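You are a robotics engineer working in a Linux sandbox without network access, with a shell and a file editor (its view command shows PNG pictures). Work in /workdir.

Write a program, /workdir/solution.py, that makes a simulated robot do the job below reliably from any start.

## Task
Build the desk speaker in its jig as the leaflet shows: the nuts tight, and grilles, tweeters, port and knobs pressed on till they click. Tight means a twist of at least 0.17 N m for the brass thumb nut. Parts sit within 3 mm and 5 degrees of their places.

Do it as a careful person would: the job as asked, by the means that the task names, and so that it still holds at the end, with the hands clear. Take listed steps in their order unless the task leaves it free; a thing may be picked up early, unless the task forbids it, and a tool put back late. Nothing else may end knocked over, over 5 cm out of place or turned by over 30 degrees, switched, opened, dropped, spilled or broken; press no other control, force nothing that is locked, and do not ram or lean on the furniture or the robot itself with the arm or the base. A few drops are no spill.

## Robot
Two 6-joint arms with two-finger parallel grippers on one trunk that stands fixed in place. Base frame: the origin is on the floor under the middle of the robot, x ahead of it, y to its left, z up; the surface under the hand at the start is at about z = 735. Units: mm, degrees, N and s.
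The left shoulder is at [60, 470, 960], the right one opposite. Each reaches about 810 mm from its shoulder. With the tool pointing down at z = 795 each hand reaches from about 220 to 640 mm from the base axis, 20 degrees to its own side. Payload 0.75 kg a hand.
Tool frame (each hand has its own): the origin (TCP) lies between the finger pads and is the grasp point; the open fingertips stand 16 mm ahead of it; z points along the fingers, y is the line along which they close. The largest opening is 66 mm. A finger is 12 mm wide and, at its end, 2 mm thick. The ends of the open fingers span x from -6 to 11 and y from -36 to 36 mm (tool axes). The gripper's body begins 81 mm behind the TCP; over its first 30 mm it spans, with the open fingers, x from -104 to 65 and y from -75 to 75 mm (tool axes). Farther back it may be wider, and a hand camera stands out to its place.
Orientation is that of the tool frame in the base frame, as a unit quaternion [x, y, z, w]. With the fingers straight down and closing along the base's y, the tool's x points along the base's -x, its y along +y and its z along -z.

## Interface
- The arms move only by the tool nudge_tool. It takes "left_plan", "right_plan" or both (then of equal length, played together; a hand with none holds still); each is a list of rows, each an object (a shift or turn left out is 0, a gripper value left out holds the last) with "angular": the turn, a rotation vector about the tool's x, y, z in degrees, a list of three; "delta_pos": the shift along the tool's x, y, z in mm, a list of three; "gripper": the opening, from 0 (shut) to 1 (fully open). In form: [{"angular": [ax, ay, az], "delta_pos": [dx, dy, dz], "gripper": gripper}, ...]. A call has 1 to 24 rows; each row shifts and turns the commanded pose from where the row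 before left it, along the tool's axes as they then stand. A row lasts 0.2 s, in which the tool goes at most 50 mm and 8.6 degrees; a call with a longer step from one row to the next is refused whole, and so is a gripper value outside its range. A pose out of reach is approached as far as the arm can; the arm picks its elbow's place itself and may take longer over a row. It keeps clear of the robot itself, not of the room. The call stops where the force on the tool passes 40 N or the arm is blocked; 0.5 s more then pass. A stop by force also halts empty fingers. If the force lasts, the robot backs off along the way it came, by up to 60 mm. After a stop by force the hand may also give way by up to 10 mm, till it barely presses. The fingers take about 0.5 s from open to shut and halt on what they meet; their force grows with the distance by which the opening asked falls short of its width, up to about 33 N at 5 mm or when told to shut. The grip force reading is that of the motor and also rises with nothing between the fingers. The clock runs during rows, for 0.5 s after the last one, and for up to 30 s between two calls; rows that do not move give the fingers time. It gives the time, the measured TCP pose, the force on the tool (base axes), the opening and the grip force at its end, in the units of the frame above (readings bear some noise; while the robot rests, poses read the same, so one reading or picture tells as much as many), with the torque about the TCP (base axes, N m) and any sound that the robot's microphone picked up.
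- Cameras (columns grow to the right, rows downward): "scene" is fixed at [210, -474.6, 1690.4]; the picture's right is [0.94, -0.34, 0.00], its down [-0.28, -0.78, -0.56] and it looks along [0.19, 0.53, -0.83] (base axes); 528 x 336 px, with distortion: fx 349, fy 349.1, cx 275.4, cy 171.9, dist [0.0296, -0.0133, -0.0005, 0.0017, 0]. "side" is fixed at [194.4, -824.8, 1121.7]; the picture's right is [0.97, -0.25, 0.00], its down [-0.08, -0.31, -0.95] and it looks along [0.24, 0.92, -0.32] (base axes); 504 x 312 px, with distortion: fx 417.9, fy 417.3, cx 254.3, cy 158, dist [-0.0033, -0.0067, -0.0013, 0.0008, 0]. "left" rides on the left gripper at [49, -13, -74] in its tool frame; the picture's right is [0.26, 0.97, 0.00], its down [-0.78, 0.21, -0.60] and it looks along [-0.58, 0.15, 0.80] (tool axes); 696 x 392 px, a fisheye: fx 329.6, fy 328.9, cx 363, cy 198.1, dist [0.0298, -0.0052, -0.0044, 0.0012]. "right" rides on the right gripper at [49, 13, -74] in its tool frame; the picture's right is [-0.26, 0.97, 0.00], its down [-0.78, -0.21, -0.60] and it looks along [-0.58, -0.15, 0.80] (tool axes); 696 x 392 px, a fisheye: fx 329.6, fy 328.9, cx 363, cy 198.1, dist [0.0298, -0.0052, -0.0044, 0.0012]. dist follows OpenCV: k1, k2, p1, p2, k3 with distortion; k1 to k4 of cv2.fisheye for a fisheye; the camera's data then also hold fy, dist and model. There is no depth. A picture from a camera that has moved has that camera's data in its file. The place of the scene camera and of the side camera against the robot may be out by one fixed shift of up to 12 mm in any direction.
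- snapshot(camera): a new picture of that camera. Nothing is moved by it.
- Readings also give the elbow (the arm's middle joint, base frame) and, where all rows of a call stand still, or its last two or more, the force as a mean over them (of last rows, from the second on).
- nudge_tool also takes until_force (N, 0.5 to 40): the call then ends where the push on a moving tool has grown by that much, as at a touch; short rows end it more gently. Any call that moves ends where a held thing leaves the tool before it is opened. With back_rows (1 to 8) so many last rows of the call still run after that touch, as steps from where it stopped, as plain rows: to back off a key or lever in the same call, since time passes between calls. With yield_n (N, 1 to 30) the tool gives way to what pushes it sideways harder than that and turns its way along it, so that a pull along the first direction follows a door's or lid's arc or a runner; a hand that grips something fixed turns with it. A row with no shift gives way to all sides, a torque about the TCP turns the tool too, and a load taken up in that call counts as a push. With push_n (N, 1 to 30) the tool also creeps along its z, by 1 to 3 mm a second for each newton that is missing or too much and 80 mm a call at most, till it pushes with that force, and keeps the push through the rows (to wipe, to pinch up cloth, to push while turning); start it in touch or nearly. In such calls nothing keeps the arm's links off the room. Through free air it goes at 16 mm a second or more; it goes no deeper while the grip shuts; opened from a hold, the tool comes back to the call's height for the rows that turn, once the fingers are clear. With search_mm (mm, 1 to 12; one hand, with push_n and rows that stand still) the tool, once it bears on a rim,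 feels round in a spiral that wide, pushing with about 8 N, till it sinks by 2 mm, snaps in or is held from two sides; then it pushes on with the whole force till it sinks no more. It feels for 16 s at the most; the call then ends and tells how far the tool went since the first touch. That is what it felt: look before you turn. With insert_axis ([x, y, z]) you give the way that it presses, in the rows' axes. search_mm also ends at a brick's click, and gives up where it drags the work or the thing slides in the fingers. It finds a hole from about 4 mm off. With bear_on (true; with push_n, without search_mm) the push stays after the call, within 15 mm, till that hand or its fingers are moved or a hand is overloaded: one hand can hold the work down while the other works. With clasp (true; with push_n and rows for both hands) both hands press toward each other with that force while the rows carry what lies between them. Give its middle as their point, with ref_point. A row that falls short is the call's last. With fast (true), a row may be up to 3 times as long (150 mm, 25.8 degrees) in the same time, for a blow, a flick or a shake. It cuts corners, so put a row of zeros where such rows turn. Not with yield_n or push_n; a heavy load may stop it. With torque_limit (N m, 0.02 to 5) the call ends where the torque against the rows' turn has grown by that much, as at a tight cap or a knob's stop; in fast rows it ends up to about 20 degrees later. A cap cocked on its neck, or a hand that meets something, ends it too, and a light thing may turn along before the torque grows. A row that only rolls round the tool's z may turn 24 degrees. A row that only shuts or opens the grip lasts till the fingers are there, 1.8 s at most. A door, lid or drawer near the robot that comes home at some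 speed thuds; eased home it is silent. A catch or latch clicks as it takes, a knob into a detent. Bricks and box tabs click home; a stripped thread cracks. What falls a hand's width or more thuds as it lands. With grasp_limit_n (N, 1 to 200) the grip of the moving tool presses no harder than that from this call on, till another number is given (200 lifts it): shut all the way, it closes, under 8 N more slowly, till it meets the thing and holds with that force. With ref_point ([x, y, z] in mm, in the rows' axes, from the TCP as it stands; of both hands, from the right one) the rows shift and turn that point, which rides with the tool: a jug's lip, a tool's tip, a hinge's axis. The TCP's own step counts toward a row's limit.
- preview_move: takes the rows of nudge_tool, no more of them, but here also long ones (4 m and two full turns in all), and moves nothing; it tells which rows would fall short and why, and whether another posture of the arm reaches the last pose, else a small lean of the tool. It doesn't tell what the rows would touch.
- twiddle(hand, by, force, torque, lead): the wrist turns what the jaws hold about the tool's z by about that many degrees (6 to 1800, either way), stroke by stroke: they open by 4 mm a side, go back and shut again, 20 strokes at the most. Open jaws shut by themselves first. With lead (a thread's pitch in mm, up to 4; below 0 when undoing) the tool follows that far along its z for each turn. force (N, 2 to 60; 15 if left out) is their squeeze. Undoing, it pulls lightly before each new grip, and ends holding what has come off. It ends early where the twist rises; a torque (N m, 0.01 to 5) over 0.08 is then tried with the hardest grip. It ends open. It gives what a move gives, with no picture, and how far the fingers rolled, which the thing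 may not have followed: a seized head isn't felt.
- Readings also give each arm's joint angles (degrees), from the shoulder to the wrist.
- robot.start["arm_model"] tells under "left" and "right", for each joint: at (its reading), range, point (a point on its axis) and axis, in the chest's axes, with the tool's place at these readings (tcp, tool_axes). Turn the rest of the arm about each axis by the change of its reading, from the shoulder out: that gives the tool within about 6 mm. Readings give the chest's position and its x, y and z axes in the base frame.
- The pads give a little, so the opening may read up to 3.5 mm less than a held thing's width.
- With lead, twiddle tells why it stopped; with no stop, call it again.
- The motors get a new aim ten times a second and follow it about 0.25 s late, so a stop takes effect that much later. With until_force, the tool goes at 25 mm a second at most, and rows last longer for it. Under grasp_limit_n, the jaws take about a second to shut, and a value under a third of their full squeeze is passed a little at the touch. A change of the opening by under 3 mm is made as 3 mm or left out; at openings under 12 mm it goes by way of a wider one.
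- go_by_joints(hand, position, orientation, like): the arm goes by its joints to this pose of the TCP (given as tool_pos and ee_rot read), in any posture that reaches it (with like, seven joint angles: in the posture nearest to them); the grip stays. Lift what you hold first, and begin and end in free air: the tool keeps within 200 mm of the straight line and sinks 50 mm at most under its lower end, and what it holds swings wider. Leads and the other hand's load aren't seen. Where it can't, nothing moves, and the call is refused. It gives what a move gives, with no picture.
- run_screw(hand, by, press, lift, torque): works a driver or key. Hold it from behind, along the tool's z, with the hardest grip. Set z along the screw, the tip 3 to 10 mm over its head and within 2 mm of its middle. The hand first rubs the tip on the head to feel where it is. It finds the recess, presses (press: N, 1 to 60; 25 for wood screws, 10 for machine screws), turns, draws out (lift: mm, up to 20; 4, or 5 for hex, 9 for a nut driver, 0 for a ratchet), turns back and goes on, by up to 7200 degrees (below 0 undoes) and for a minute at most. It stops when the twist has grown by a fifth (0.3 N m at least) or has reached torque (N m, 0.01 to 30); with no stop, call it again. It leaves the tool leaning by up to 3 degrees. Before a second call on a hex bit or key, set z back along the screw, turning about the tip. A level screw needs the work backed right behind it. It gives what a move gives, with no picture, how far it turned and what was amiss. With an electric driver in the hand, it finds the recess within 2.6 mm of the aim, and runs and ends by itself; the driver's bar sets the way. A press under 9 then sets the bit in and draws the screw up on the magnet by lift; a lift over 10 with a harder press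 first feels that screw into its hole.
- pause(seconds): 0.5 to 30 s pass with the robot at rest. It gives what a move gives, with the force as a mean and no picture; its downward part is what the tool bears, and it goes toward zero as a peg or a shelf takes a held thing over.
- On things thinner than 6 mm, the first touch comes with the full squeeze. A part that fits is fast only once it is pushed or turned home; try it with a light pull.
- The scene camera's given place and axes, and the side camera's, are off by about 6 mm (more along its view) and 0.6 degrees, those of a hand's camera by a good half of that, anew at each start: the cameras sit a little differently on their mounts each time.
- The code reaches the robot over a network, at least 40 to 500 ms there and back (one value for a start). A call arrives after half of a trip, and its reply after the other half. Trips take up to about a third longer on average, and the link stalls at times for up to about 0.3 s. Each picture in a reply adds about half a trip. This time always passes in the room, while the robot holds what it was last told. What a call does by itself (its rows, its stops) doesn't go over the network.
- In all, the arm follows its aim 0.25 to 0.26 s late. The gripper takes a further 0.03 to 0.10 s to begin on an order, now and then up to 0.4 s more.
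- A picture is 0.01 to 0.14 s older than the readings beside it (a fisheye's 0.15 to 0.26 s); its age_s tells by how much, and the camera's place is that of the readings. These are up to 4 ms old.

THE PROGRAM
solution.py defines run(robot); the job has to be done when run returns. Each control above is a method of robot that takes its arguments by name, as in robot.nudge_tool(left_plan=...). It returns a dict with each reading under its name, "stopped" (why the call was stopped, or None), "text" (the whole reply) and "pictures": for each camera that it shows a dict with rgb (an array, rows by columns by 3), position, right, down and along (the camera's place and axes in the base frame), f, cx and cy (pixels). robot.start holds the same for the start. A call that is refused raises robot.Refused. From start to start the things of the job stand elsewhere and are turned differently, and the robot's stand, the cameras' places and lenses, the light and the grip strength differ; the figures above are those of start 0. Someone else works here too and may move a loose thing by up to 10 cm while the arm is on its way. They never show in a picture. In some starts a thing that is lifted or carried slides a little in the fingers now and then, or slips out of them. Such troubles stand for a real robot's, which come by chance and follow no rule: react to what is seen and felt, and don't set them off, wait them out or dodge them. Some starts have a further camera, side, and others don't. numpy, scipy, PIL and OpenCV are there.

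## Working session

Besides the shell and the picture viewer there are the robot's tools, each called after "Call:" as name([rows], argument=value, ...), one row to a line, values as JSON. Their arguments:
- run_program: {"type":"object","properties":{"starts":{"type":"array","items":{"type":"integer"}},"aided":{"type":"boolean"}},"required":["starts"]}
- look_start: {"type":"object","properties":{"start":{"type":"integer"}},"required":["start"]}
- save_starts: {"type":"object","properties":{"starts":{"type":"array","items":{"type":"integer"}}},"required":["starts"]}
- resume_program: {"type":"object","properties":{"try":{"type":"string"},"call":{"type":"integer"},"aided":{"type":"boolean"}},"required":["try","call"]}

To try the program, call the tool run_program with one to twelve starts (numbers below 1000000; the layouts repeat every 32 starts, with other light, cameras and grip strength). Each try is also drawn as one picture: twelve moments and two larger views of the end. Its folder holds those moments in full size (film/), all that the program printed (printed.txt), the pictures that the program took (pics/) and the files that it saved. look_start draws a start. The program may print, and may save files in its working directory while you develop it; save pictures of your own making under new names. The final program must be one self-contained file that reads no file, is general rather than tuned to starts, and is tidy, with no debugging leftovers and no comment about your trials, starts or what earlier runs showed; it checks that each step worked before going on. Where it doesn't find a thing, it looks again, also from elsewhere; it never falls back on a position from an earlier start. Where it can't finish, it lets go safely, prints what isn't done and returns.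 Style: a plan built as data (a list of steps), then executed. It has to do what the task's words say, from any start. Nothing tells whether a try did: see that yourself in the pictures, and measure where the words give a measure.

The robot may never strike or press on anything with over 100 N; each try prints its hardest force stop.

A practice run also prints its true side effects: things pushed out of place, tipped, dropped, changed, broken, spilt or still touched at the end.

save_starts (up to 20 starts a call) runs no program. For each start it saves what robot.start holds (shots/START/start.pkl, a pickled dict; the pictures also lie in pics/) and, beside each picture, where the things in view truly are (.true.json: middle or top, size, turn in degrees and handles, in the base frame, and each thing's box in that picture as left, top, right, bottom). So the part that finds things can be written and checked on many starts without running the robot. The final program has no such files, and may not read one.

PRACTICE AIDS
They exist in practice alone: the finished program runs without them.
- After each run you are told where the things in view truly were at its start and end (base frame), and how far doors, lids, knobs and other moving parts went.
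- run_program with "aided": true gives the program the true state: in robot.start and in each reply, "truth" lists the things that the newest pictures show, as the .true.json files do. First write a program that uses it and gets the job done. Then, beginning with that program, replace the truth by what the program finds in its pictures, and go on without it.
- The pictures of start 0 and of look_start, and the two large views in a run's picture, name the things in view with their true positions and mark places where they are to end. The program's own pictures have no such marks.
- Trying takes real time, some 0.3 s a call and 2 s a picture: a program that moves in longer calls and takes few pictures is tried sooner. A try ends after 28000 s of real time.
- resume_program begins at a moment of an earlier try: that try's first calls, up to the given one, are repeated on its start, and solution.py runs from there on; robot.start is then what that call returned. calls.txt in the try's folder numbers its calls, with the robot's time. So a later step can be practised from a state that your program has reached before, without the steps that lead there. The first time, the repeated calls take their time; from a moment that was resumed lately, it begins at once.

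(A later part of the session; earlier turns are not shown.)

```bash
cd /workdir; cat src/e_kin.py src/f_find.py src/g_arms.py
```

```text
# ---------------------------------------------------------------------------------------------
# The arms' geometry, and what the cameras teach about where the hands truly are
# ---------------------------------------------------------------------------------------------

SIDES = ("left", "right")
SHOULDER = {"left": np.array([60.0, 470.0, 960.0]), "right": np.array([60.0, -470.0, 960.0])}
UPPER_ARM, FOREARM, HAND = np.array([59.55, 0.0, 300.0]), 300.0, 199.7
LONGEST_STRETCH, STRAIGHTEST_ELBOW = 603.0, 35.0
JOINT_SIGNS = {"left": np.array([-1, 1, 1, -1, 1, -1]), "right": np.ones(6)}
FINGERS_DOWN = np.diag([-1.0, 1.0, -1.0])


def pointing(yaw=0.0, pitch=0.0, lean=0.0):
    """Fingers down, pitched away from the camera's side, leaning along the closing line."""
    return rot_z(yaw) @ rot((lean, 0, 0)) @ rot_y(-pitch) @ FINGERS_DOWN


def chain(side, q):
    """A point on each joint's axis, the axes, and the tool's pose."""
    waist = rot_z(q[0])
    upper = waist @ rot_y(q[1])
    fore = upper @ rot_y(q[2])
    rolled = fore @ rot_z(q[3])
    bent = rolled @ rot_y(q[4])
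    elbow = SHOULDER[side] + upper @ UPPER_ARM
    wrist = elbow + FOREARM * fore[:, 2]
    points = np.array([SHOULDER[side], SHOULDER[side], elbow, wrist, wrist, wrist])
    axes = np.array([UP, waist[:, 1], waist[:, 1], fore[:, 2], rolled[:, 1], bent[:, 2]])
    return points, axes, pose(wrist + HAND * bent[:, 2], bent @ rot_z(q[5]))


def wrist_of(T):
    return T[:3, 3] - HAND * T[:3, 2]


def stretch(side, T):
    return float(np.linalg.norm(wrist_of(T) - SHOULDER[side]))


def joints_of(side, T, longest=605.7):
    """The six joint angles that give the pose, or come nearest to it."""
    w = wrist_of(T) - SHOULDER[side]
    upper, crook = np.linalg.norm(UPPER_ARM), np.arctan2(UPPER_ARM[0], UPPER_ARM[2])
    cosine = (min(w @ w, longest ** 2) - upper ** 2 - FOREARM ** 2) / (2 * upper * FOREARM)
    bend = np.arccos(np.clip(cosine, -1, 1))
    lift = np.arctan2(np.hypot(w[0], w[1]), w[2]) - np.arctan2(FOREARM * np.sin(bend), upper + FOREARM * cosine)
    arm = np.degrees([np.arctan2(w[1], w[0]), lift - crook, bend + crook])
    M = (rot_z(arm[0]) @ rot_y(arm[1] + arm[2])).T @ T[:3, :3]
    hand = np.arctan2(M[1, 2], M[0, 2]), np.arccos(np.clip(M[2, 2], -1, 1)), np.arctan2(M[2, 1], -M[2, 0])
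    return np.r_[arm, np.degrees(hand)]


def jacobian(side, q, point):
    """How a point of the hand shifts (mm) and turns (degrees) for a degree of each joint."""
    points, axes, _ = chain(side, q)
    return np.vstack([np.radians(np.cross(axes, point - points)).T, axes.T])


def blended_joints(side, angles, T):
    """The joint angles that best agree with their own coarse readings and with the tool's read pose."""
    q = np.array(angles, float)[[0, 1, 3, 4, 5, 6]] * JOINT_SIGNS[side]
    tool = chain(side, q)[2]
    weights = 1 / np.array([0.06, 0.06, 0.06, 0.06, 0.06, 0.06])
    J = jacobian(side, q, tool[:3, 3]) * weights[:, None]
    return q + np.linalg.solve(J.T @ J + np.eye(6) / 0.035 ** 2, J.T @ (twist_between(tool, T, tool[:3, 3]) * weights))


def weight_torques(side, q):
    """The torque (N m) of the arm's own weight about each joint."""
    points, axes, tool = chain(side, q)
    centres = np.array([(points[1] + 2 * points[2]) / 3, (points[2] + points[3]) / 2, apply(tool, (-15, 0, -115))])
    masses = np.array([0.8, 0.75, 0.9]) * (np.array([1, 2, 5]) >= np.arange(6)[:, None])
    arms = masses @ centres - masses.sum(1)[:, None] * points
    return 0.00981 * (arms[:, 0] * axes[:, 1] - arms[:, 1] * axes[:, 0])


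def picture_pose(picture):
    axes = np.array([picture["right"], picture["down"], picture["along"]], float).T
    return pose(picture["position"], Rotation.from_matrix(axes).as_matrix())


class Calibration:
    """A Kalman filter over each arm's joint offsets, its sag, its camera's turn, and the cabinet's place."""

    ARM_GUESS = [0, 0, 0, 0, 0, 0, 0, 0, -0.3, 0, -0.15, 0]
    ARM_DOUBT = [2.0, 1.5, 2.0, 2.0, 2.0, 2.0, 0.12, 0.2, 0.5, 0.3, 0.3, 0.3]
    MISFIT = np.diag(np.square([0.7, 0.7, 0.7, 0.15, 0.15, 0.15]))
    USUAL_TORQUES = np.array([7.5, 3.5, 0.15])

    def __init__(self):
        self.x = np.r_[self.ARM_GUESS * 2, 0.0, 0.0, 0.0]
        self.P = np.diag(np.square(self.ARM_DOUBT * 2 + [30.0, 30.0, 5.0]))
        self.mount = {}

    def _own(self, side, x=None):
        return (self.x if x is None else x)[12 * SIDES.index(side):][:12]

    def _errors(self, side, q, x=None):
        own = self._own(side, x)
        errors = own[:6].copy()
        errors[[1, 2, 4]] += own[6:9] * (weight_torques(side, q)[[1, 2, 4]] - self.USUAL_TORQUES)
        return errors

    def tool(self, side, q, x=None):
        """The true pose of the tool when the joints read q."""
        return chain(side, q + self._errors(side, q, x))[2]

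    def camera(self, side, q, x=None):
        return self.tool(side, q, x) @ turned(self.mount[side], rot(self._own(side, x)[9:]), TIP)

    def joints(self, side, T):
        """What the joints read when the tool is truly at T."""
        true = joints_of(side, T, LONGEST_STRETCH)
        return true - self._errors(side, true - self._errors(side, true))

    def longest(self, side):
        """How far the wrist truly is from the shoulder at the straightest that the elbow goes."""
        return stretch(side, chain(side, np.array([0, 0, STRAIGHTEST_ELBOW + self._own(side)[2], 0, 0, 0]))[2])

    def cabinet(self, x=None):
        x = self.x if x is None else x
        return upright(x[24], x[25], CABINET_FOOT, x[26])

    def _sighting(self, side, q, x, seen):
        camera = self.camera(side, q, x)
        return twist_between(self.cabinet(x), camera @ seen, camera[:3, 3])

    def _slopes(self, side, q, x, seen):
        now = self._sighting(side, q, x, seen)
        H = np.zeros((6, 27))
        for i in [*range(12 * SIDES.index(side), 12 * SIDES.index(side) + 12), 24, 25, 26]:
            H[:, i] = (self._sighting(side, q, x + 0.01 * np.eye(27)[i], seen) - now) * 100
        return now, H

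    def doubt(self, side, q):
        """The covariance of where the cabinet shows, as a twist about the camera."""
        H = self._slopes(side, q, self.x, inv(self.camera(side, q)) @ self.cabinet())[1]
        return H @ self.P @ H.T + self.MISFIT

    def learn(self, side, q, seen, information):
        """Takes in a sighting: the cabinet's pose in the camera's axes."""
        noise = np.linalg.inv(information + 1e-3 * np.eye(6)) + self.MISFIT
        x = self.x
        for _ in range(3):
            miss, H = self._slopes(side, q, x, seen)
            gain = self.P @ H.T @ np.linalg.inv(H @ self.P @ H.T + noise)
            x = self.x + gain @ (H @ (x - self.x) - miss)
        self.x, self.P = x, self.P - gain @ H @ self.P


def find_mount(picture, given):
    """The camera's true pose in tool axes, from where the open fingers show in its picture."""
    view, fingers = View(picture, given), FingerOutline(FULL_OPENING)
    starts = [pose((x, y, z)) for x in (0, -4, 4) for y in (0, -3, 3) for z in (-2, 2)]
    fits = [view.fit(fingers, start, [2.5, 2.5, 2.5, 0.25, 0.25, 0.25], view.eye, (), (12, 8, 5, 3, 2), pose())
            for start in starts]
    best = max(fits, key=lambda fit: fit.share)
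    return inv(best.T) @ given, best.share

# ---------------------------------------------------------------------------------------------
# Finding parts in a picture
# ---------------------------------------------------------------------------------------------

class Plan:
    """A picture redrawn from above for one height, with the direction of its edges."""

    def __init__(self, view, z, region, step):
        (x0, x1), (y0, y1) = region
        self.origin, self.step = np.array([x0, y0]), step
        columns, rows = int((x1 - x0) / step / 8) + 1, int((y1 - y0) / step / 8) + 1
        x, y = np.meshgrid(x0 + step * (8 * np.arange(columns) + 3.5), y0 + step * (8 * np.arange(rows) + 3.5))
        pixels = view.project(np.dstack([x, y, z + 0 * x])).astype(np.float32)
        pixels = cv2.resize(pixels, (8 * columns, 8 * rows), interpolation=cv2.INTER_LINEAR)
        self.image = cv2.GaussianBlur(cv2.remap(view.image, pixels, None, cv2.INTER_LINEAR), (0, 0), 0.7)
        self.shown = cv2.erode(cv2.remap(view.free, pixels, None, cv2.INTER_NEAREST), np.ones((3, 3)))
        dx, dy = (cv2.Sobel(self.image, cv2.CV_32F, a, 1 - a) / 8 for a in (1, 0))
        xx, xy, yy = (dx * dx).sum(2), (dx * dy).sum(2), (dy * dy).sum(2)
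        faint = np.square(0.018 * (np.linalg.norm(self.image, axis=2) + 60))
        self.field = [part * self.shown / (xx + yy + faint) for part in (xx - yy, 2 * xy)]

    def outline_scores(self, size, yaw):
        """How well an outline of this size and turn matches the edges about each place."""
        if len(size) == 1:
            normal = np.linspace(0, 2 * np.pi, 90, False)
            points = size[0] / 2 * np.c_[np.cos(normal), np.sin(normal)]
        else:
            a, b = (np.arange(-length / 2 + 1, length / 2, 1.0) for length in size)
            points = np.vstack([np.c_[a, 0 * a + s * size[1] / 2] for s in SIGNS]
                               + [np.c_[0 * b + s * size[0] / 2, b] for s in SIGNS]) @ rot_z(yaw)[:2, :2].T
            normal = np.radians(yaw + np.r_[np.full(2 * len(a), 90), np.zeros(2 * len(b))])
        cells = np.rint(points / self.step).astype(int)
        half = np.abs(cells).max()
        total = 0
        for field, weights in zip(self.field, (np.cos(2 * normal), np.sin(2 * normal))):
            kernel = np.zeros((2 * half + 1, 2 * half + 1), np.float32)
            np.add.at(kernel, (cells[:, 1] + half, cells[:, 0] + half), weights / len(points))
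            total = total + cv2.filter2D(field, -1, kernel, borderType=cv2.BORDER_CONSTANT)
        return total


def colour_gap(seen, expected):
    """How unlike two colours are: hue counts for much, brightness for little."""
    a, b = np.log(seen + 25), np.log(expected + 25)
    light = (a - b).mean(-1)
    hue = np.linalg.norm(a - b - light[..., None], axis=-1)
    vivid = np.linalg.norm(b - b.mean(-1, keepdims=True), axis=-1)
    return np.hypot(hue / (0.22 + 0.55 * vivid), light / 0.9)


def white_balance(view):
    """The gains that make the table look grey."""
    colours = view.image[::4, ::4][view.free[::4, ::4] > 0]
    dull = colours[(np.ptp(colours, axis=1) < 0.16 * colours.max(1)) & (colours.mean(1) > 70)]
    return np.array(GREY) / np.median(dull, 0) if len(dull) > 200 else np.ones(3)


def likeness(view, shape, T, others=()):
    """The share of the shape's pixels in sight that have its colours, and the share in sight."""
    ends = np.array([shape.low, shape.high])
    corners = view.project(apply(T, [(x, y, z) for x in ends[:, 0] for y in ends[:, 1] for z in ends[:, 2]]))
    pixels = np.dstack(np.meshgrid(*np.linspace(corners.min(0), corners.max(0), 28).T)).reshape(-1, 2)
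    rays = view.rays(pixels)
    whole = np.isfinite(shape.cast(apply(inv(T), view.eye), rays @ T[:3, :3])[0])
    _, colours, which = cast_scene([(shape, T), *others], view.eye, rays)
    shown = (which == 0) & view.shows(pixels)
    if shown.sum() < 5:
        return 0.0, 0.0
    gaps = colour_gap(view.sample(pixels[shown]) * view.gains, colours[shown])
    return float(np.mean(1 / (1 + gaps ** 4))), shown.sum() / whole.sum()


def candidates(view, kind, region, foot=TABLE, yaws=None, most=6, free=lambda T: True):
    """Places where the picture shows the outline and the colour of a kind of part."""
    step = 3.0 if kind.radius > 100 else 1.5
    plan = Plan(view, foot + kind.level, region, step)
    inner = max(3, int(0.6 * min(kind.size) / step))
    fitting = colour_gap(cv2.blur(plan.image, (inner, inner)) * view.gains, kind.colour) < 1.6
    if not (fitting & (plan.shown > 0)).any():
        return []
    if yaws is None:
        yaws = [0] if kind.round else np.arange(0, 180, max(3, 300 / kind.radius))
    scores = np.array([plan.outline_scores(kind.size, yaw) for yaw in yaws])
    best = scores.max(0) * fitting
    apart = 2 * int(max(8, min(kind.size) / 3) / step) + 1
    peaks = np.argwhere((best == cv2.dilate(best, np.ones((apart, apart)))) & (best > 0.2))
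    found = [(best[v, u], upright(*(plan.origin + step * np.array([u, v])), foot, yaws[scores[:, v, u].argmax()]))
             for v, u in peaks[np.argsort(-best[tuple(peaks.T)])[:8 * most]]]
    return [(score, T) for score, T in found if free(T)][:most]

# ---------------------------------------------------------------------------------------------
# Moving the soft arms
# ---------------------------------------------------------------------------------------------

JOINT_STIFFNESS = np.array([0.75, 4.6, 4.0, 0.18, 0.7, 0.18])
TRAVEL, GENTLE, CREEP = 32.0, 12.0, 3.5  # millimetres a row
TURN_SPEED = 6.5  # degrees a row
MOST_ROWS = 24


class Trouble(Exception):
    """Something did not go as planned."""


def joint_lag(side, q, heading):
    """How far each joint's command has to lead it while it moves in its heading."""
    weight = weight_torques(side, q)
    sag = np.array([0, -0.14, 0, 0, 0, 0]) - weight * (0, 0.126, 0.125, 0.3, 0.2, 0)
    return sag + heading * np.array([0.15, 0.18 + 0.083 * weight[1], 0.36, 0.15, 0.17, 0.14])


def lead_for(side, q, force, point):
    """How far each joint's command has to lead it for a point of the hand to press with that force."""
    J = jacobian(side, q, apply(chain(side, q)[2], point))
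    return np.degrees(J[:3].T @ force) / 1000 / JOINT_STIFFNESS


def yaw_and_tilt(T):
    R = T[:3, :3] @ FINGERS_DOWN
    return yaw_of(R), rotvec(rot_z(-yaw_of(R)) @ R)


def within_reach(side, T, longest):
    """The pose, drawn level toward the shoulder till the arm reaches it."""
    w = wrist_of(T) - SHOULDER[side]
    excess = np.hypot(w[0], w[1]) - np.sqrt(max(longest ** 2 - w[2] ** 2, 1))
    return shifted(T, -max(excess, 0) * unit(w * (1, 1, 0)))


def straight(side, A, B, longest):
    """The path from A to B. It turns the way round that keeps the last joint in its range."""
    (yaw_a, tilt_a), (yaw_b, tilt_b) = yaw_and_tilt(A), yaw_and_tilt(B)
    joints = joints_of(side, B) - joints_of(side, A)
    turn = joints[0] - joints[5] + wrap(yaw_b - yaw_a - joints[0] + joints[5])

    def at(s):
        R = rot_z(yaw_a + s * turn) @ rot(tilt_a + s * (tilt_b - tilt_a)) @ FINGERS_DOWN
        return within_reach(side, pose(A[:3, 3] + s * (B[:3, 3] - A[:3, 3]), R), longest)
    return at


def paced(path, speed):
    """Poses along a path, one for each row, in runs that start and end softly."""
    marks = np.linspace(0, 1, 21)
    poses = [path(s) for s in marks]
    steps = [twist_between(A, B, A[:3, 3]) for A, B in zip(poses, poses[1:])]
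    effort = np.cumsum([0] + [max(np.linalg.norm(step[:3]) / speed, np.linalg.norm(step[3:]) / TURN_SPEED, 1e-6)
                              for step in steps])
    runs = int(np.ceil(effort[-1] / 18))
    count = int(np.ceil(effort[-1] / runs + 1.6))
    ramp = np.minimum(np.arange(count), np.arange(count)[::-1]) + 1
    share = np.cumsum(np.minimum(ramp / 3, 1))
    return [[path(s) for s in np.interp((run + share / share[-1]) / runs * effort[-1], effort, marks)]
            for run in range(runs)]


def rows_between(A, B):
    step = inv(A) @ B
    turn = rotvec(step[:3, :3])
    count = int(max(np.linalg.norm(step[:3, 3]) / 49, np.linalg.norm(turn) / 8.5)) + 1
    return [{"delta_pos": (rot(-turn * k / count) @ step[:3, 3] / count).tolist(), "angular": (turn / count).tolist()}
            for k in range(count)]


class Arms:
    """Takes the hands to true poses: it leads each joint by its friction and sag, and trims what is left."""

    def __init__(self, robot):
        self.robot, self.reply = robot, robot.start
        self.calibration = Calibration()
        self.given = {side: inv(self.reading(side)) @ picture_pose(robot.start["pictures"][side]) for side in SIDES}
        self.command = {side: self.joints(side) for side in SIDES}
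        self.heading = {side: np.zeros(6) for side in SIDES}
        self.lag_known = dict.fromkeys(SIDES, False)
        self.command_known = dict.fromkeys(SIDES, False)
        self.load = dict.fromkeys(SIDES, (0.0, TIP))
        self.clicks = 0

    def reading(self, side):
        return pose(self.reply[side + "_tool_pos"], Rotation.from_quat(self.reply[side + "_ee_rot"]).as_matrix())

    def joints(self, side):
        return joints_of(side, self.reading(side))

    def tool(self, side):
        return self.calibration.tool(side, self.joints(side))

    def width(self, side):
        return float(self.reply[side + "_width"])

    def force(self, side):
        return np.array(self.reply.get(side + "_mean force", self.reply[side + "_force"]), float)

    def call(self, control, **arguments):
        try:
            self.reply = getattr(self.robot, control)(**arguments)
        except self.robot.Refused as refusal:
            raise Trouble(f"{control} was refused: {refusal}") from refusal
        self.clicks += "click" in self.reply["text"]
        return self.reply

    def lose_command(self, side):
        """After a call that moved the command by itself, it is taken to be where the hand is."""
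        self.command[side] = self.joints(side)
        self.command_known[side] = self.lag_known[side] = False

    def regain_command(self, side):
        """Puts the command at a known pose. The hand has to be in free air."""
        if not self.command_known[side]:
            q = self.joints(side)
            q = q + joint_lag(side, q, np.zeros(6))
            T = chain(side, q)[2]
            self.call("go_by_joints", hand=side, position=T[:3, 3].tolist(), like=list(self.reply[side + "_joint angles"]),
                      orientation=Rotation.from_matrix(T[:3, :3]).as_quat().tolist())
            self.command[side], self.command_known[side] = q, True

    def play(self, commands, opening=None, rest=0, **options):
        """Runs each hand through its joint commands. Tells whether all rows ran."""
        plans = {}
        for side, path in commands.items():
            poses = [chain(side, q)[2] for q in (self.command[side], *path)]
            plans[side] = [row for A, B in zip(poses, poses[1:]) for row in rows_between(A, B)] or [{}]
            self.command[side] = (self.command[side], *path)[-1]
            if opening is not None:
                plans[side][0]["gripper"] = float(np.clip(opening / FULL_OPENING, 0, 1))
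        length = max(map(len, plans.values())) + rest
        for first in range(0, length, MOST_ROWS):
            reply = self.call("nudge_tool", **options, **{
                side + "_plan": (rows + [{}] * (length - len(rows)))[first:first + MOST_ROWS]
                for side, rows in plans.items()})
            if reply["stopped"] or "out of reach" in reply["text"]:
                for side in plans:
                    self.lose_command(side)
                return False
        return True

    def lead(self, side, path, fine):
        """The commands that take the joints through a path of readings."""
        def usual(q, heading):
            weight, middle = self.load[side]
            return joint_lag(side, q, heading) + lead_for(side, q, weight * UP, middle)

        reached, heading = self.joints(side), self.heading[side]
        extra = self.command[side] - reached - usual(reached, heading)
        extra = np.clip(extra, -0.4, 0.4) * (fine and self.lag_known[side])
        commands = []
        for q in path:
            moving = np.abs(q - reached) > 0.025
            turning = moving & (np.sign(q - reached) != heading)
            heading, extra = np.where(turning, np.sign(q - reached), heading), np.where(turning, 0, extra)
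            reached = np.where(moving, q, reached)
            commands.append(q + usual(q, heading) + extra)
        self.heading[side], self.lag_known[side] = heading, fine
        return commands

    def path(self, side, A, B):
        return straight(side, A, B, self.calibration.longest(side))

    def follow(self, side, path, speed, opening=None, rest=0, **options):
        runs = paced(path, speed)
        for run in runs:
            commands = self.lead(side, [self.calibration.joints(side, T) for T in run], speed <= GENTLE)
            if not self.play({side: commands}, opening, rest if run is runs[-1] else 0, **options):
                return False
        return True

    def go(self, side, T, speed=TRAVEL, opening=None, rest=0, **options):
        """Moves a hand straight to a true pose. Tells whether nothing stopped it."""
        return self.follow(side, self.path(side, self.tool(side), T), speed, opening, rest, **options)

    def go_both(self, goals, rest=0):
        self.play({side: self.lead(side, [self.calibration.joints(side, T) for run in paced(
            self.path(side, self.tool(side), goal), TRAVEL) for T in run], False)
            for side, goal in goals.items()}, rest=rest)

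    def rise(self, side, height, speed=GENTLE, **options):
        return self.go(side, lifted(self.tool(side), height), speed, **options)

    def miss(self, side, T, point):
        """The twist about a point of the hand that is still wanting to the pose."""
        now = self.tool(side)
        return twist_between(now, T, apply(now, point))

    def settle(self, side, T, point=TIP, within=0.35, turn_within=0.4):
        """Trims the hand onto a pose: a wide miss with the whole arm, a small level one with the wrist."""
        for _ in range(6):
            miss = self.miss(side, T, point)
            trace("miss", miss)
            if np.linalg.norm(miss[:2]) > 2.2 or abs(miss[2]) > 2.0 or np.linalg.norm(miss[3:5]) > 1.2:
                self.go(side, T, GENTLE, rest=1)
            elif np.linalg.norm(miss[:2]) > within or abs(miss[5]) > turn_within:
                q = self.joints(side)
                J = jacobian(side, q, apply(chain(side, q)[2], point))[[0, 1, 5], 3:]
                change = np.r_[0, 0, 0, np.linalg.solve(J.T @ J + 0.01 * np.eye(3), J.T @ miss[[0, 1, 5]])]
                kept = self.command[side]
                commands = self.lead(side, [q + 0.5 * change, q + change], True)
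                self.play({side: [np.r_[kept[:3], command[3:]] for command in commands]}, rest=1)
            else:
                return

    def press(self, side, T, force, point, rows=8):
        """Bears down toward a pose with a force, at a point of the hand."""
        end = self.calibration.joints(side, T)
        push = lead_for(side, end, -force * UP, point)
        heading = np.where(np.abs(push) > 0.2, np.sign(push), self.heading[side])
        goal = end + joint_lag(side, end, heading) + push
        self.heading[side], self.lag_known[side] = heading, False
        return self.play({side: np.linspace(self.command[side], goal, rows + 1)[1:]}, rest=3)

    def open_to(self, side, opening):
        self.play({side: []}, opening)

    def shut(self, side, squeeze):
        self.play({side: []}, 0, grasp_limit_n=squeeze)
        self.lag_known[side] = False

    def look(self, side):
        """A picture of a hand's camera. The hand has to be at rest."""
        try:
            picture = self.robot.snapshot(camera=side)["pictures"][side]
        except self.robot.Refused as refusal:
            raise Trouble(f"no picture: {refusal}") from refusal
        return HandView(self.calibration, side, picture, self.given[side], self.width(side))


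class HandView(View):
    """A picture with the joint readings that it was taken at, and with the fingers masked."""

    def __init__(self, calibration, side, picture, given, width):
        self.side, self.q = side, joints_of(side, picture_pose(picture) @ inv(given))
        super().__init__(picture, calibration.camera(side, self.q))
        self.tool = calibration.tool(side, self.q)
        for corners in finger_pieces(width):
            self.hide(apply(self.tool, corners))
        self.gains = white_balance(self)

    def recalibrate(self, calibration):
        self.T, self.tool = calibration.camera(self.side, self.q), calibration.tool(self.side, self.q)
```

```bash
cd /workdir; cat src/h_bench.py src/i_plan.py src/k_run.py
```

```text
# ---------------------------------------------------------------------------------------------
# The bench: what lies where
# ---------------------------------------------------------------------------------------------

CABINET_REGION = ((300, 700), (-250, 320))
KIT_REGION = ((-250, 170), (-545, 520))  # from the cabinet; another job's things lie beyond
STANDS_BEGIN, TRUNK_FRONT = 165.0, 185.0
# In the order in which they are looked for: how many the kit has, and the least quality of a sighting.
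KIT = {BAFFLE: (1, 0.42), GRILLE: (2, 0.42), TWEETER: (2, 0.45), NUT: (4, 0.5), KNOB: (2, 0.45), BATTERY: (1, 0.3),
       PORT: (1, 0.52), DRIVER: (2, 0.45), AMPLIFIER: (1, 0.3), FULL_RACK: (1, 0.35), PAD: (2, 0.45)}


class Part:
    def __init__(self, kind, T):
        self.kind, self.T, self.fitted = kind, T, False


def covers(shape, T, point, margin):
    """Whether a point lies within a margin of a shape's footprint."""
    local = apply(inv(T), point)[:2]
    if not len(shape.boxes):
        return np.linalg.norm(local) < shape.high[0] + margin
    return bool(np.all((local > shape.low[:2] - margin) & (local < shape.high[:2] + margin)))


def quality(view, kind, fit, others):
    like, in_sight = likeness(view, kind.shape, fit.T, others)
    return fit.share * like * min(1.0, in_sight / 0.6)


def sightings(view, kind, region, others, foot=None, taken=()):
    """The poses at which a picture shows a part of this kind, each with its quality."""
    def free(T):
        return not any(covers(shape, U, T[:3, 3], 0.6 * min(kind.size) / 2) for shape, U in taken)

    found = []
    for _, T in candidates(view, kind, region, kind.foot if foot is None else foot, free=free):
        leeway = [5, 5, 1.5, 0.3, 0.3, 0.01 if kind.round else 6]
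        fits = [view.fit(kind.shape, T @ upright(0, 0, 0, yaw), leeway, None, others, (4, 3, 2))
                for yaw in ((0, 180) if kind.period == 360 else (0,))]
        found.append(max(((quality(view, kind, fit, others), fit.T) for fit in fits), key=lambda pair: pair[0]))
    return found


def best_places(found, least, apart):
    """Joins the sightings of one thing. Those that several pictures agree on come first."""
    places = []
    for score, T in sorted(found, key=lambda pair: -pair[0]):
        twin = next((place for place in places if distance(place[1], T) < apart), None)
        if twin is not None:
            twin[0].append(score)
        elif score > least:
            places.append(([score], T))
    places.sort(key=lambda place: -place[0][0] - 0.3 * sum(place[0][1:2]))
    trace("places", [(np.round(scores[:3], 2).tolist(), T[:2, 3].round().tolist()) for scores, T in places])
    return [T for _, T in places]


class Bench:
    def __init__(self, calibration):
        self.calibration, self.parts, self.fixtures = calibration, [], []

    @property
    def cabinet(self):
        return self.calibration.cabinet()

    def of_kind(self, kind):
        return [part for part in self.parts if part.kind is kind]

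    def lacking(self):
        return [kind for kind, (count, _) in KIT.items()
                if len(self.of_kind(DIVIDER if kind is FULL_RACK else kind)) < count]

    def things(self, *without):
        """Everything that may hide something else, as pairs of shape and pose."""
        return [(CABINET.shape, self.cabinet)] + [
            (part.kind.shape, part.T) for part in self.parts if part not in without]

    def region(self):
        return np.array(KIT_REGION) + self.cabinet[:2, 3:]

    def find_cabinet(self, views):
        fits = [(view.search(CABINET.shape, T, [12, 12, 12, 4, 4, 4], view.eye, 16), view) for view in views
                for _, T in candidates(view, CABINET, CABINET_REGION, yaws=np.arange(-30, 31, 3), most=3)]
        fit, view = max(fits, key=lambda pair: pair[0].share * min(pair[0].count, 400), default=(Fit(None), None))
        trace("cabinet", fit.share, fit.count)
        if fit.share < 0.62 or fit.count < 200:
            return False
        self.calibration.x[24:] = *fit.T[:2, 3], yaw_of(fit.T)
        self.calibration.learn(view.side, view.q, inv(view.T) @ fit.T, fit.information)
        return True

    def calibrate(self, views):
        """Learns the arms' errors from where the empty cabinet shows in the pictures."""
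        for view in sorted(views, key=lambda view: np.linalg.norm(view.eye - self.cabinet[:3, 3])):
            view.recalibrate(self.calibration)
            fit = view.search(CABINET.shape, self.cabinet, [12, 12, 12, 4, 4, 4], view.eye, 50)
            trace("calibrate", view.side, fit.share, fit.count, twist_between(self.cabinet, fit.T, view.eye))
            if fit.share > 0.55 and fit.count > 100:
                self.calibration.learn(view.side, view.q, inv(view.T) @ fit.T, fit.information)

    def find_parts(self, views):
        """Adds the parts that are still lacking, as far as the pictures show them."""
        for view in views:
            view.recalibrate(self.calibration)
        for kind in self.lacking():
            least = KIT[kind][1]
            region, things = self.region(), self.things()
            if kind.foot > TABLE or kind is PAD:
                region[0, 1] -= 45
            found = [pair for view in views for pair in sightings(view, kind, region, things, taken=things + self.fixtures)]
            trace("kind", kind.name)
            for T in best_places(found, least, max(14, 0.4 * min(kind.size))):
                if kind in self.lacking() and not any(
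                        covers(kind.shape, part.T, T[:3, 3], 12) for part in self.of_kind(kind)):
                    self.add(kind, upright(*T[:2, 3], kind.foot, yaw_of(T)))

    def add(self, kind, T):
        if kind is FULL_RACK:
            self.fixtures.append((RACK, T))
            self.parts += [Part(DIVIDER, T @ pose((0, y, 0))) for y in RACK_SLOTS]
        else:
            self.fixtures += [(REST, T)] if kind is BAFFLE else []
            self.parts.append(Part(kind, T))

    def relief(self, *without):
        return Relief(self.things(*without) + self.fixtures + [(JIG, self.cabinet)], self.cabinet[0, 3] + STANDS_BEGIN)


class Relief:
    """A map of the heights of the things on the bench, as they are and grown by some margins."""

    CORNER, CELLS = np.array([100, -800]), (750, 1600)
    MARGINS, PENALTIES = (0, 2, 5, 11), np.array([20.0, 3.0, 1.2, 0.5])

    def __init__(self, things, stands):
        self.stands = stands
        heights = np.full(self.CELLS[::-1], TABLE - 1, np.float32)
        tops = [(apply(T, size[5] * UP)[2], self._outline(kind, size, T))
                for shape, T in things for kind, size, _, _ in shape.solids]
        for top, outline in sorted(tops, key=lambda pair: pair[0]):
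            cv2.fillConvexPoly(heights, np.rint(16 * (outline - self.CORNER)).astype(np.int32), float(top), shift=4)
        self.heights = np.array([cv2.dilate(heights, cv2.getStructuringElement(cv2.MORPH_ELLIPSE, (2 * m + 1,) * 2))
                                 for m in self.MARGINS])

    @staticmethod
    def _outline(kind, size, T):
        if kind == "box":
            return apply(T, size[[[0, 1, 5], [3, 1, 5], [3, 4, 5], [0, 4, 5]]])[:, :2]
        angle = np.linspace(0, 2 * np.pi, 20, False)
        return apply(T, size[[0, 1, 5]] + size[3] * np.c_[np.cos(angle), np.sin(angle), 0 * angle])[:, :2]

    def depths(self, points):
        """How far the points lie below the surface at the most, for each margin."""
        cells = np.clip(np.rint(points[:, :2] - self.CORNER).astype(int), 0, np.array(self.CELLS) - 1)
        return (self.heights[:, cells[:, 1], cells[:, 0]] - points[:, 2]).max(1)

    def overreach(self, points):
        """How far the points reach into where the leaflet and the other stands may be."""
        high = points[points[:, 2] > TABLE + 30]
        return (high[:, 0] - self.stands - np.minimum(0.3 * (high[:, 2] - TABLE), 35)).max(initial=0)

    def penalty(self, points):
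        """What it counts against a pose that its points come near things, the stands or the trunk."""
        near = 0.08 * max(0, TRUNK_FRONT - points[:, 0].min())
        return self.PENALTIES @ np.clip(self.depths(points) / 8, 0, 5) ** 0.5 + 0.15 * self.overreach(points) + near

# ---------------------------------------------------------------------------------------------
# Choosing how to hold a part, and by which way it gets to its place
# ---------------------------------------------------------------------------------------------

PICK_SLACK, RELEASE_SLACK = 11.0, 6.0
RELAY_COST = 5.0


class Hold:
    """A hand on a part. G is the tool's pose in the part's axes."""

    def __init__(self, side, grip, turn):
        self.side, self.grip, self.pitch, self.G = side, grip, turn[1], grip.tool(*turn)


class Leg:
    """One carry. Its two poses are those of the part, turned within its symmetry as the hold needs."""

    def __init__(self, cost, hold=None, source=None, target=None, final=True):
        self.cost, self.hold, self.source, self.target, self.final = cost, hold, source, target, final


def posture_cost(side, T, rise, longest):
    """What it counts against a pose that the arm is near its limits there or straight above it."""
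    spare = longest - max(stretch(side, T), stretch(side, lifted(T, rise)))
    if spare < 2:
        return np.inf
    _, lift, elbow, roll, bend, spin = joints_of(side, T)
    if lift > 65 or elbow > 165 or abs(roll) > 115 or not 24 < bend < 118 or abs(spin) > 158:
        return np.inf
    return max(0, 16 - spare) / 6 + max(0, 50 - bend) / 12 + (spin / 110) ** 2


def shortlist(table):
    """The two cheapest holds for each arm and pitch, the cheapest first."""
    holds = []
    for hold in sorted(table, key=lambda hold: table[hold][0]):
        if sum((other.side, other.pitch) == (hold.side, hold.pitch) for other in holds) < 2:
            holds.append(hold)
    return holds


class Planner:
    def __init__(self, bench, part):
        self.bench, self.part, self.kind, self.relief = bench, part, part.kind, bench.relief(part)
        self.longest = {side: bench.calibration.longest(side) for side in SIDES}
        self.points = {slack: hand_points(min(FULL_OPENING, self.kind.grips[0].width + slack))
                       for slack in (PICK_SLACK, RELEASE_SLACK)}

    def costs(self, holds, T, rise, slack):
        """For each hold that works on the part at T: its cost, and the part's best turn for it."""
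        turns = [T @ upright(0, 0, 0, yaw) for yaw in range(0, 360, self.kind.period)]
        table = {}
        for hold in holds:
            for U in turns:
                tool = U @ hold.G
                cost = posture_cost(hold.side, tool, rise, self.longest[hold.side]) + 0.05 * max(hold.pitch, -2 * hold.pitch)
                if cost < table.get(hold, (np.inf,))[0]:
                    cost += self.relief.penalty(apply(tool, self.points[slack]))
                    if cost < table.get(hold, (np.inf,))[0]:
                        table[hold] = cost, U
        return table

    def free_spots(self):
        """Places on the table between the arms where the part may be put down for a while."""
        if self.kind.foot > TABLE:
            return []
        x, y = self.bench.cabinet[:2, 3]
        angle = np.linspace(0, 2 * np.pi, 24, False)
        disc = np.vstack([r * np.c_[np.cos(angle), np.sin(angle), 0 * angle]
                          for r in np.linspace(0, self.kind.radius, 5)])
        spots = [upright(x - back, aside, TABLE) for aside in sorted(range(-200, 201, 20), key=abs)
                 for back in (190, 165, 140, 115)]
        spots = [T for T in spots if self.relief.depths(apply(T, disc))[-1] < 0]
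        chosen = []
        for T in spots:
            if all(distance(T, U) > 30 for U in chosen):
                chosen.append(T)
        return [T @ upright(0, 0, 0, yaw) for T in chosen[:12] for yaw in range(0, self.kind.period, 30)]

    def first_leg(self, target, rise, stops=(), avoid=()):
        """The first carry of the best way to the target, straight or by a stop where the grip is changed."""
        holds = [Hold(side, grip, turn) for side in SIDES for grip in self.kind.grips for turn in grip.turns]
        taking = self.costs(holds, self.part.T, self.kind.height + 10, PICK_SLACK)
        giving = self.costs(holds, target, rise, RELEASE_SLACK)
        legs = [Leg(taking[hold][0] + giving[hold][0], hold, taking[hold][1], giving[hold][1])
                for hold in taking if hold in giving]
        best = min(legs, key=lambda leg: leg.cost, default=Leg(np.inf))
        first, second = shortlist(taking), shortlist(giving)
        if first and second and best.cost > taking[first[0]][0] + giving[second[0]][0] + RELAY_COST:
            for stop in [*stops, *self.free_spots()]:
                down = self.costs(first, stop, self.kind.height + 15, RELEASE_SLACK)
                up = self.costs(second, stop, self.kind.height + 15, PICK_SLACK)
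                onward = RELAY_COST + min((up[hold][0] + giving[hold][0] for hold in up), default=np.inf)
                for hold, (cost, U) in down.items():
                    if taking[hold][0] + cost + onward < best.cost:
                        best = Leg(taking[hold][0] + cost + onward, hold, taking[hold][1], U, final=False)
        return best

# ---------------------------------------------------------------------------------------------
# The plan
# ---------------------------------------------------------------------------------------------

class Step:
    """A part, its seat in the cabinet's axes, how far above that it first may touch, and how it is fixed."""

    def __init__(self, kind, seat, entry, finish, stops=(), aside=0.0):
        self.kind, self.seat, self.entry, self.finish = kind, pose(seat), entry, finish
        self.stops, self.aside = [pose(stop) for stop in stops], aside


PLAN = [
    Step(BATTERY, (-26, 0, FLOOR), 7.5, Worker.lay_in),
    Step(AMPLIFIER, (29, 0, FLOOR), 9.0, Worker.lay_in),
    Step(DIVIDER, (0, -42, FLOOR), 61.0, Worker.lay_in, stops=[(0, 42, FLOOR)]),
    Step(DIVIDER, (0, 42, FLOOR), 61.0, Worker.lay_in),
    Step(PAD, (0, -84.5, FLOOR), 61.0, Worker.drop_in, stops=[(0, 84.5, FLOOR)]),
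    Step(PAD, (0, 84.5, FLOOR), 61.0, Worker.drop_in),
    Step(BAFFLE, (0, 0, RIM), 20.0, Worker.lay_in, aside=42.0),
    *[Step(NUT, (x, y, FACE), 8.3, Worker.screw_on) for x, y in STUDS],
    *[Step(DRIVER, (-18, y, FACE - 21), 21.0, Worker.lay_in) for y in (78, -78)],
    *[Step(GRILLE, (-18, y, FACE), 10.0, Worker.click_in) for y in (78, -78)],
    Step(PORT, (-26, 0, FACE - 35), 35.0, Worker.click_in),
    *[Step(TWEETER, (38, y, FACE - 11), 11.0, Worker.click_in) for y in (78, -78)],
    *[Step(KNOB, (39, y, FACE + 1), 10.0, Worker.click_in) for y in (16, -16)],
]


def run(robot):
    worker = Worker(robot)
    worker.survey()
    for step in PLAN:
        try:
            worker.fit(step)
        except Trouble as trouble:
            print(trouble)
            if worker.hold:
                worker.let_go(worker.hold.side, worker.hold.grip.width, 60)
```

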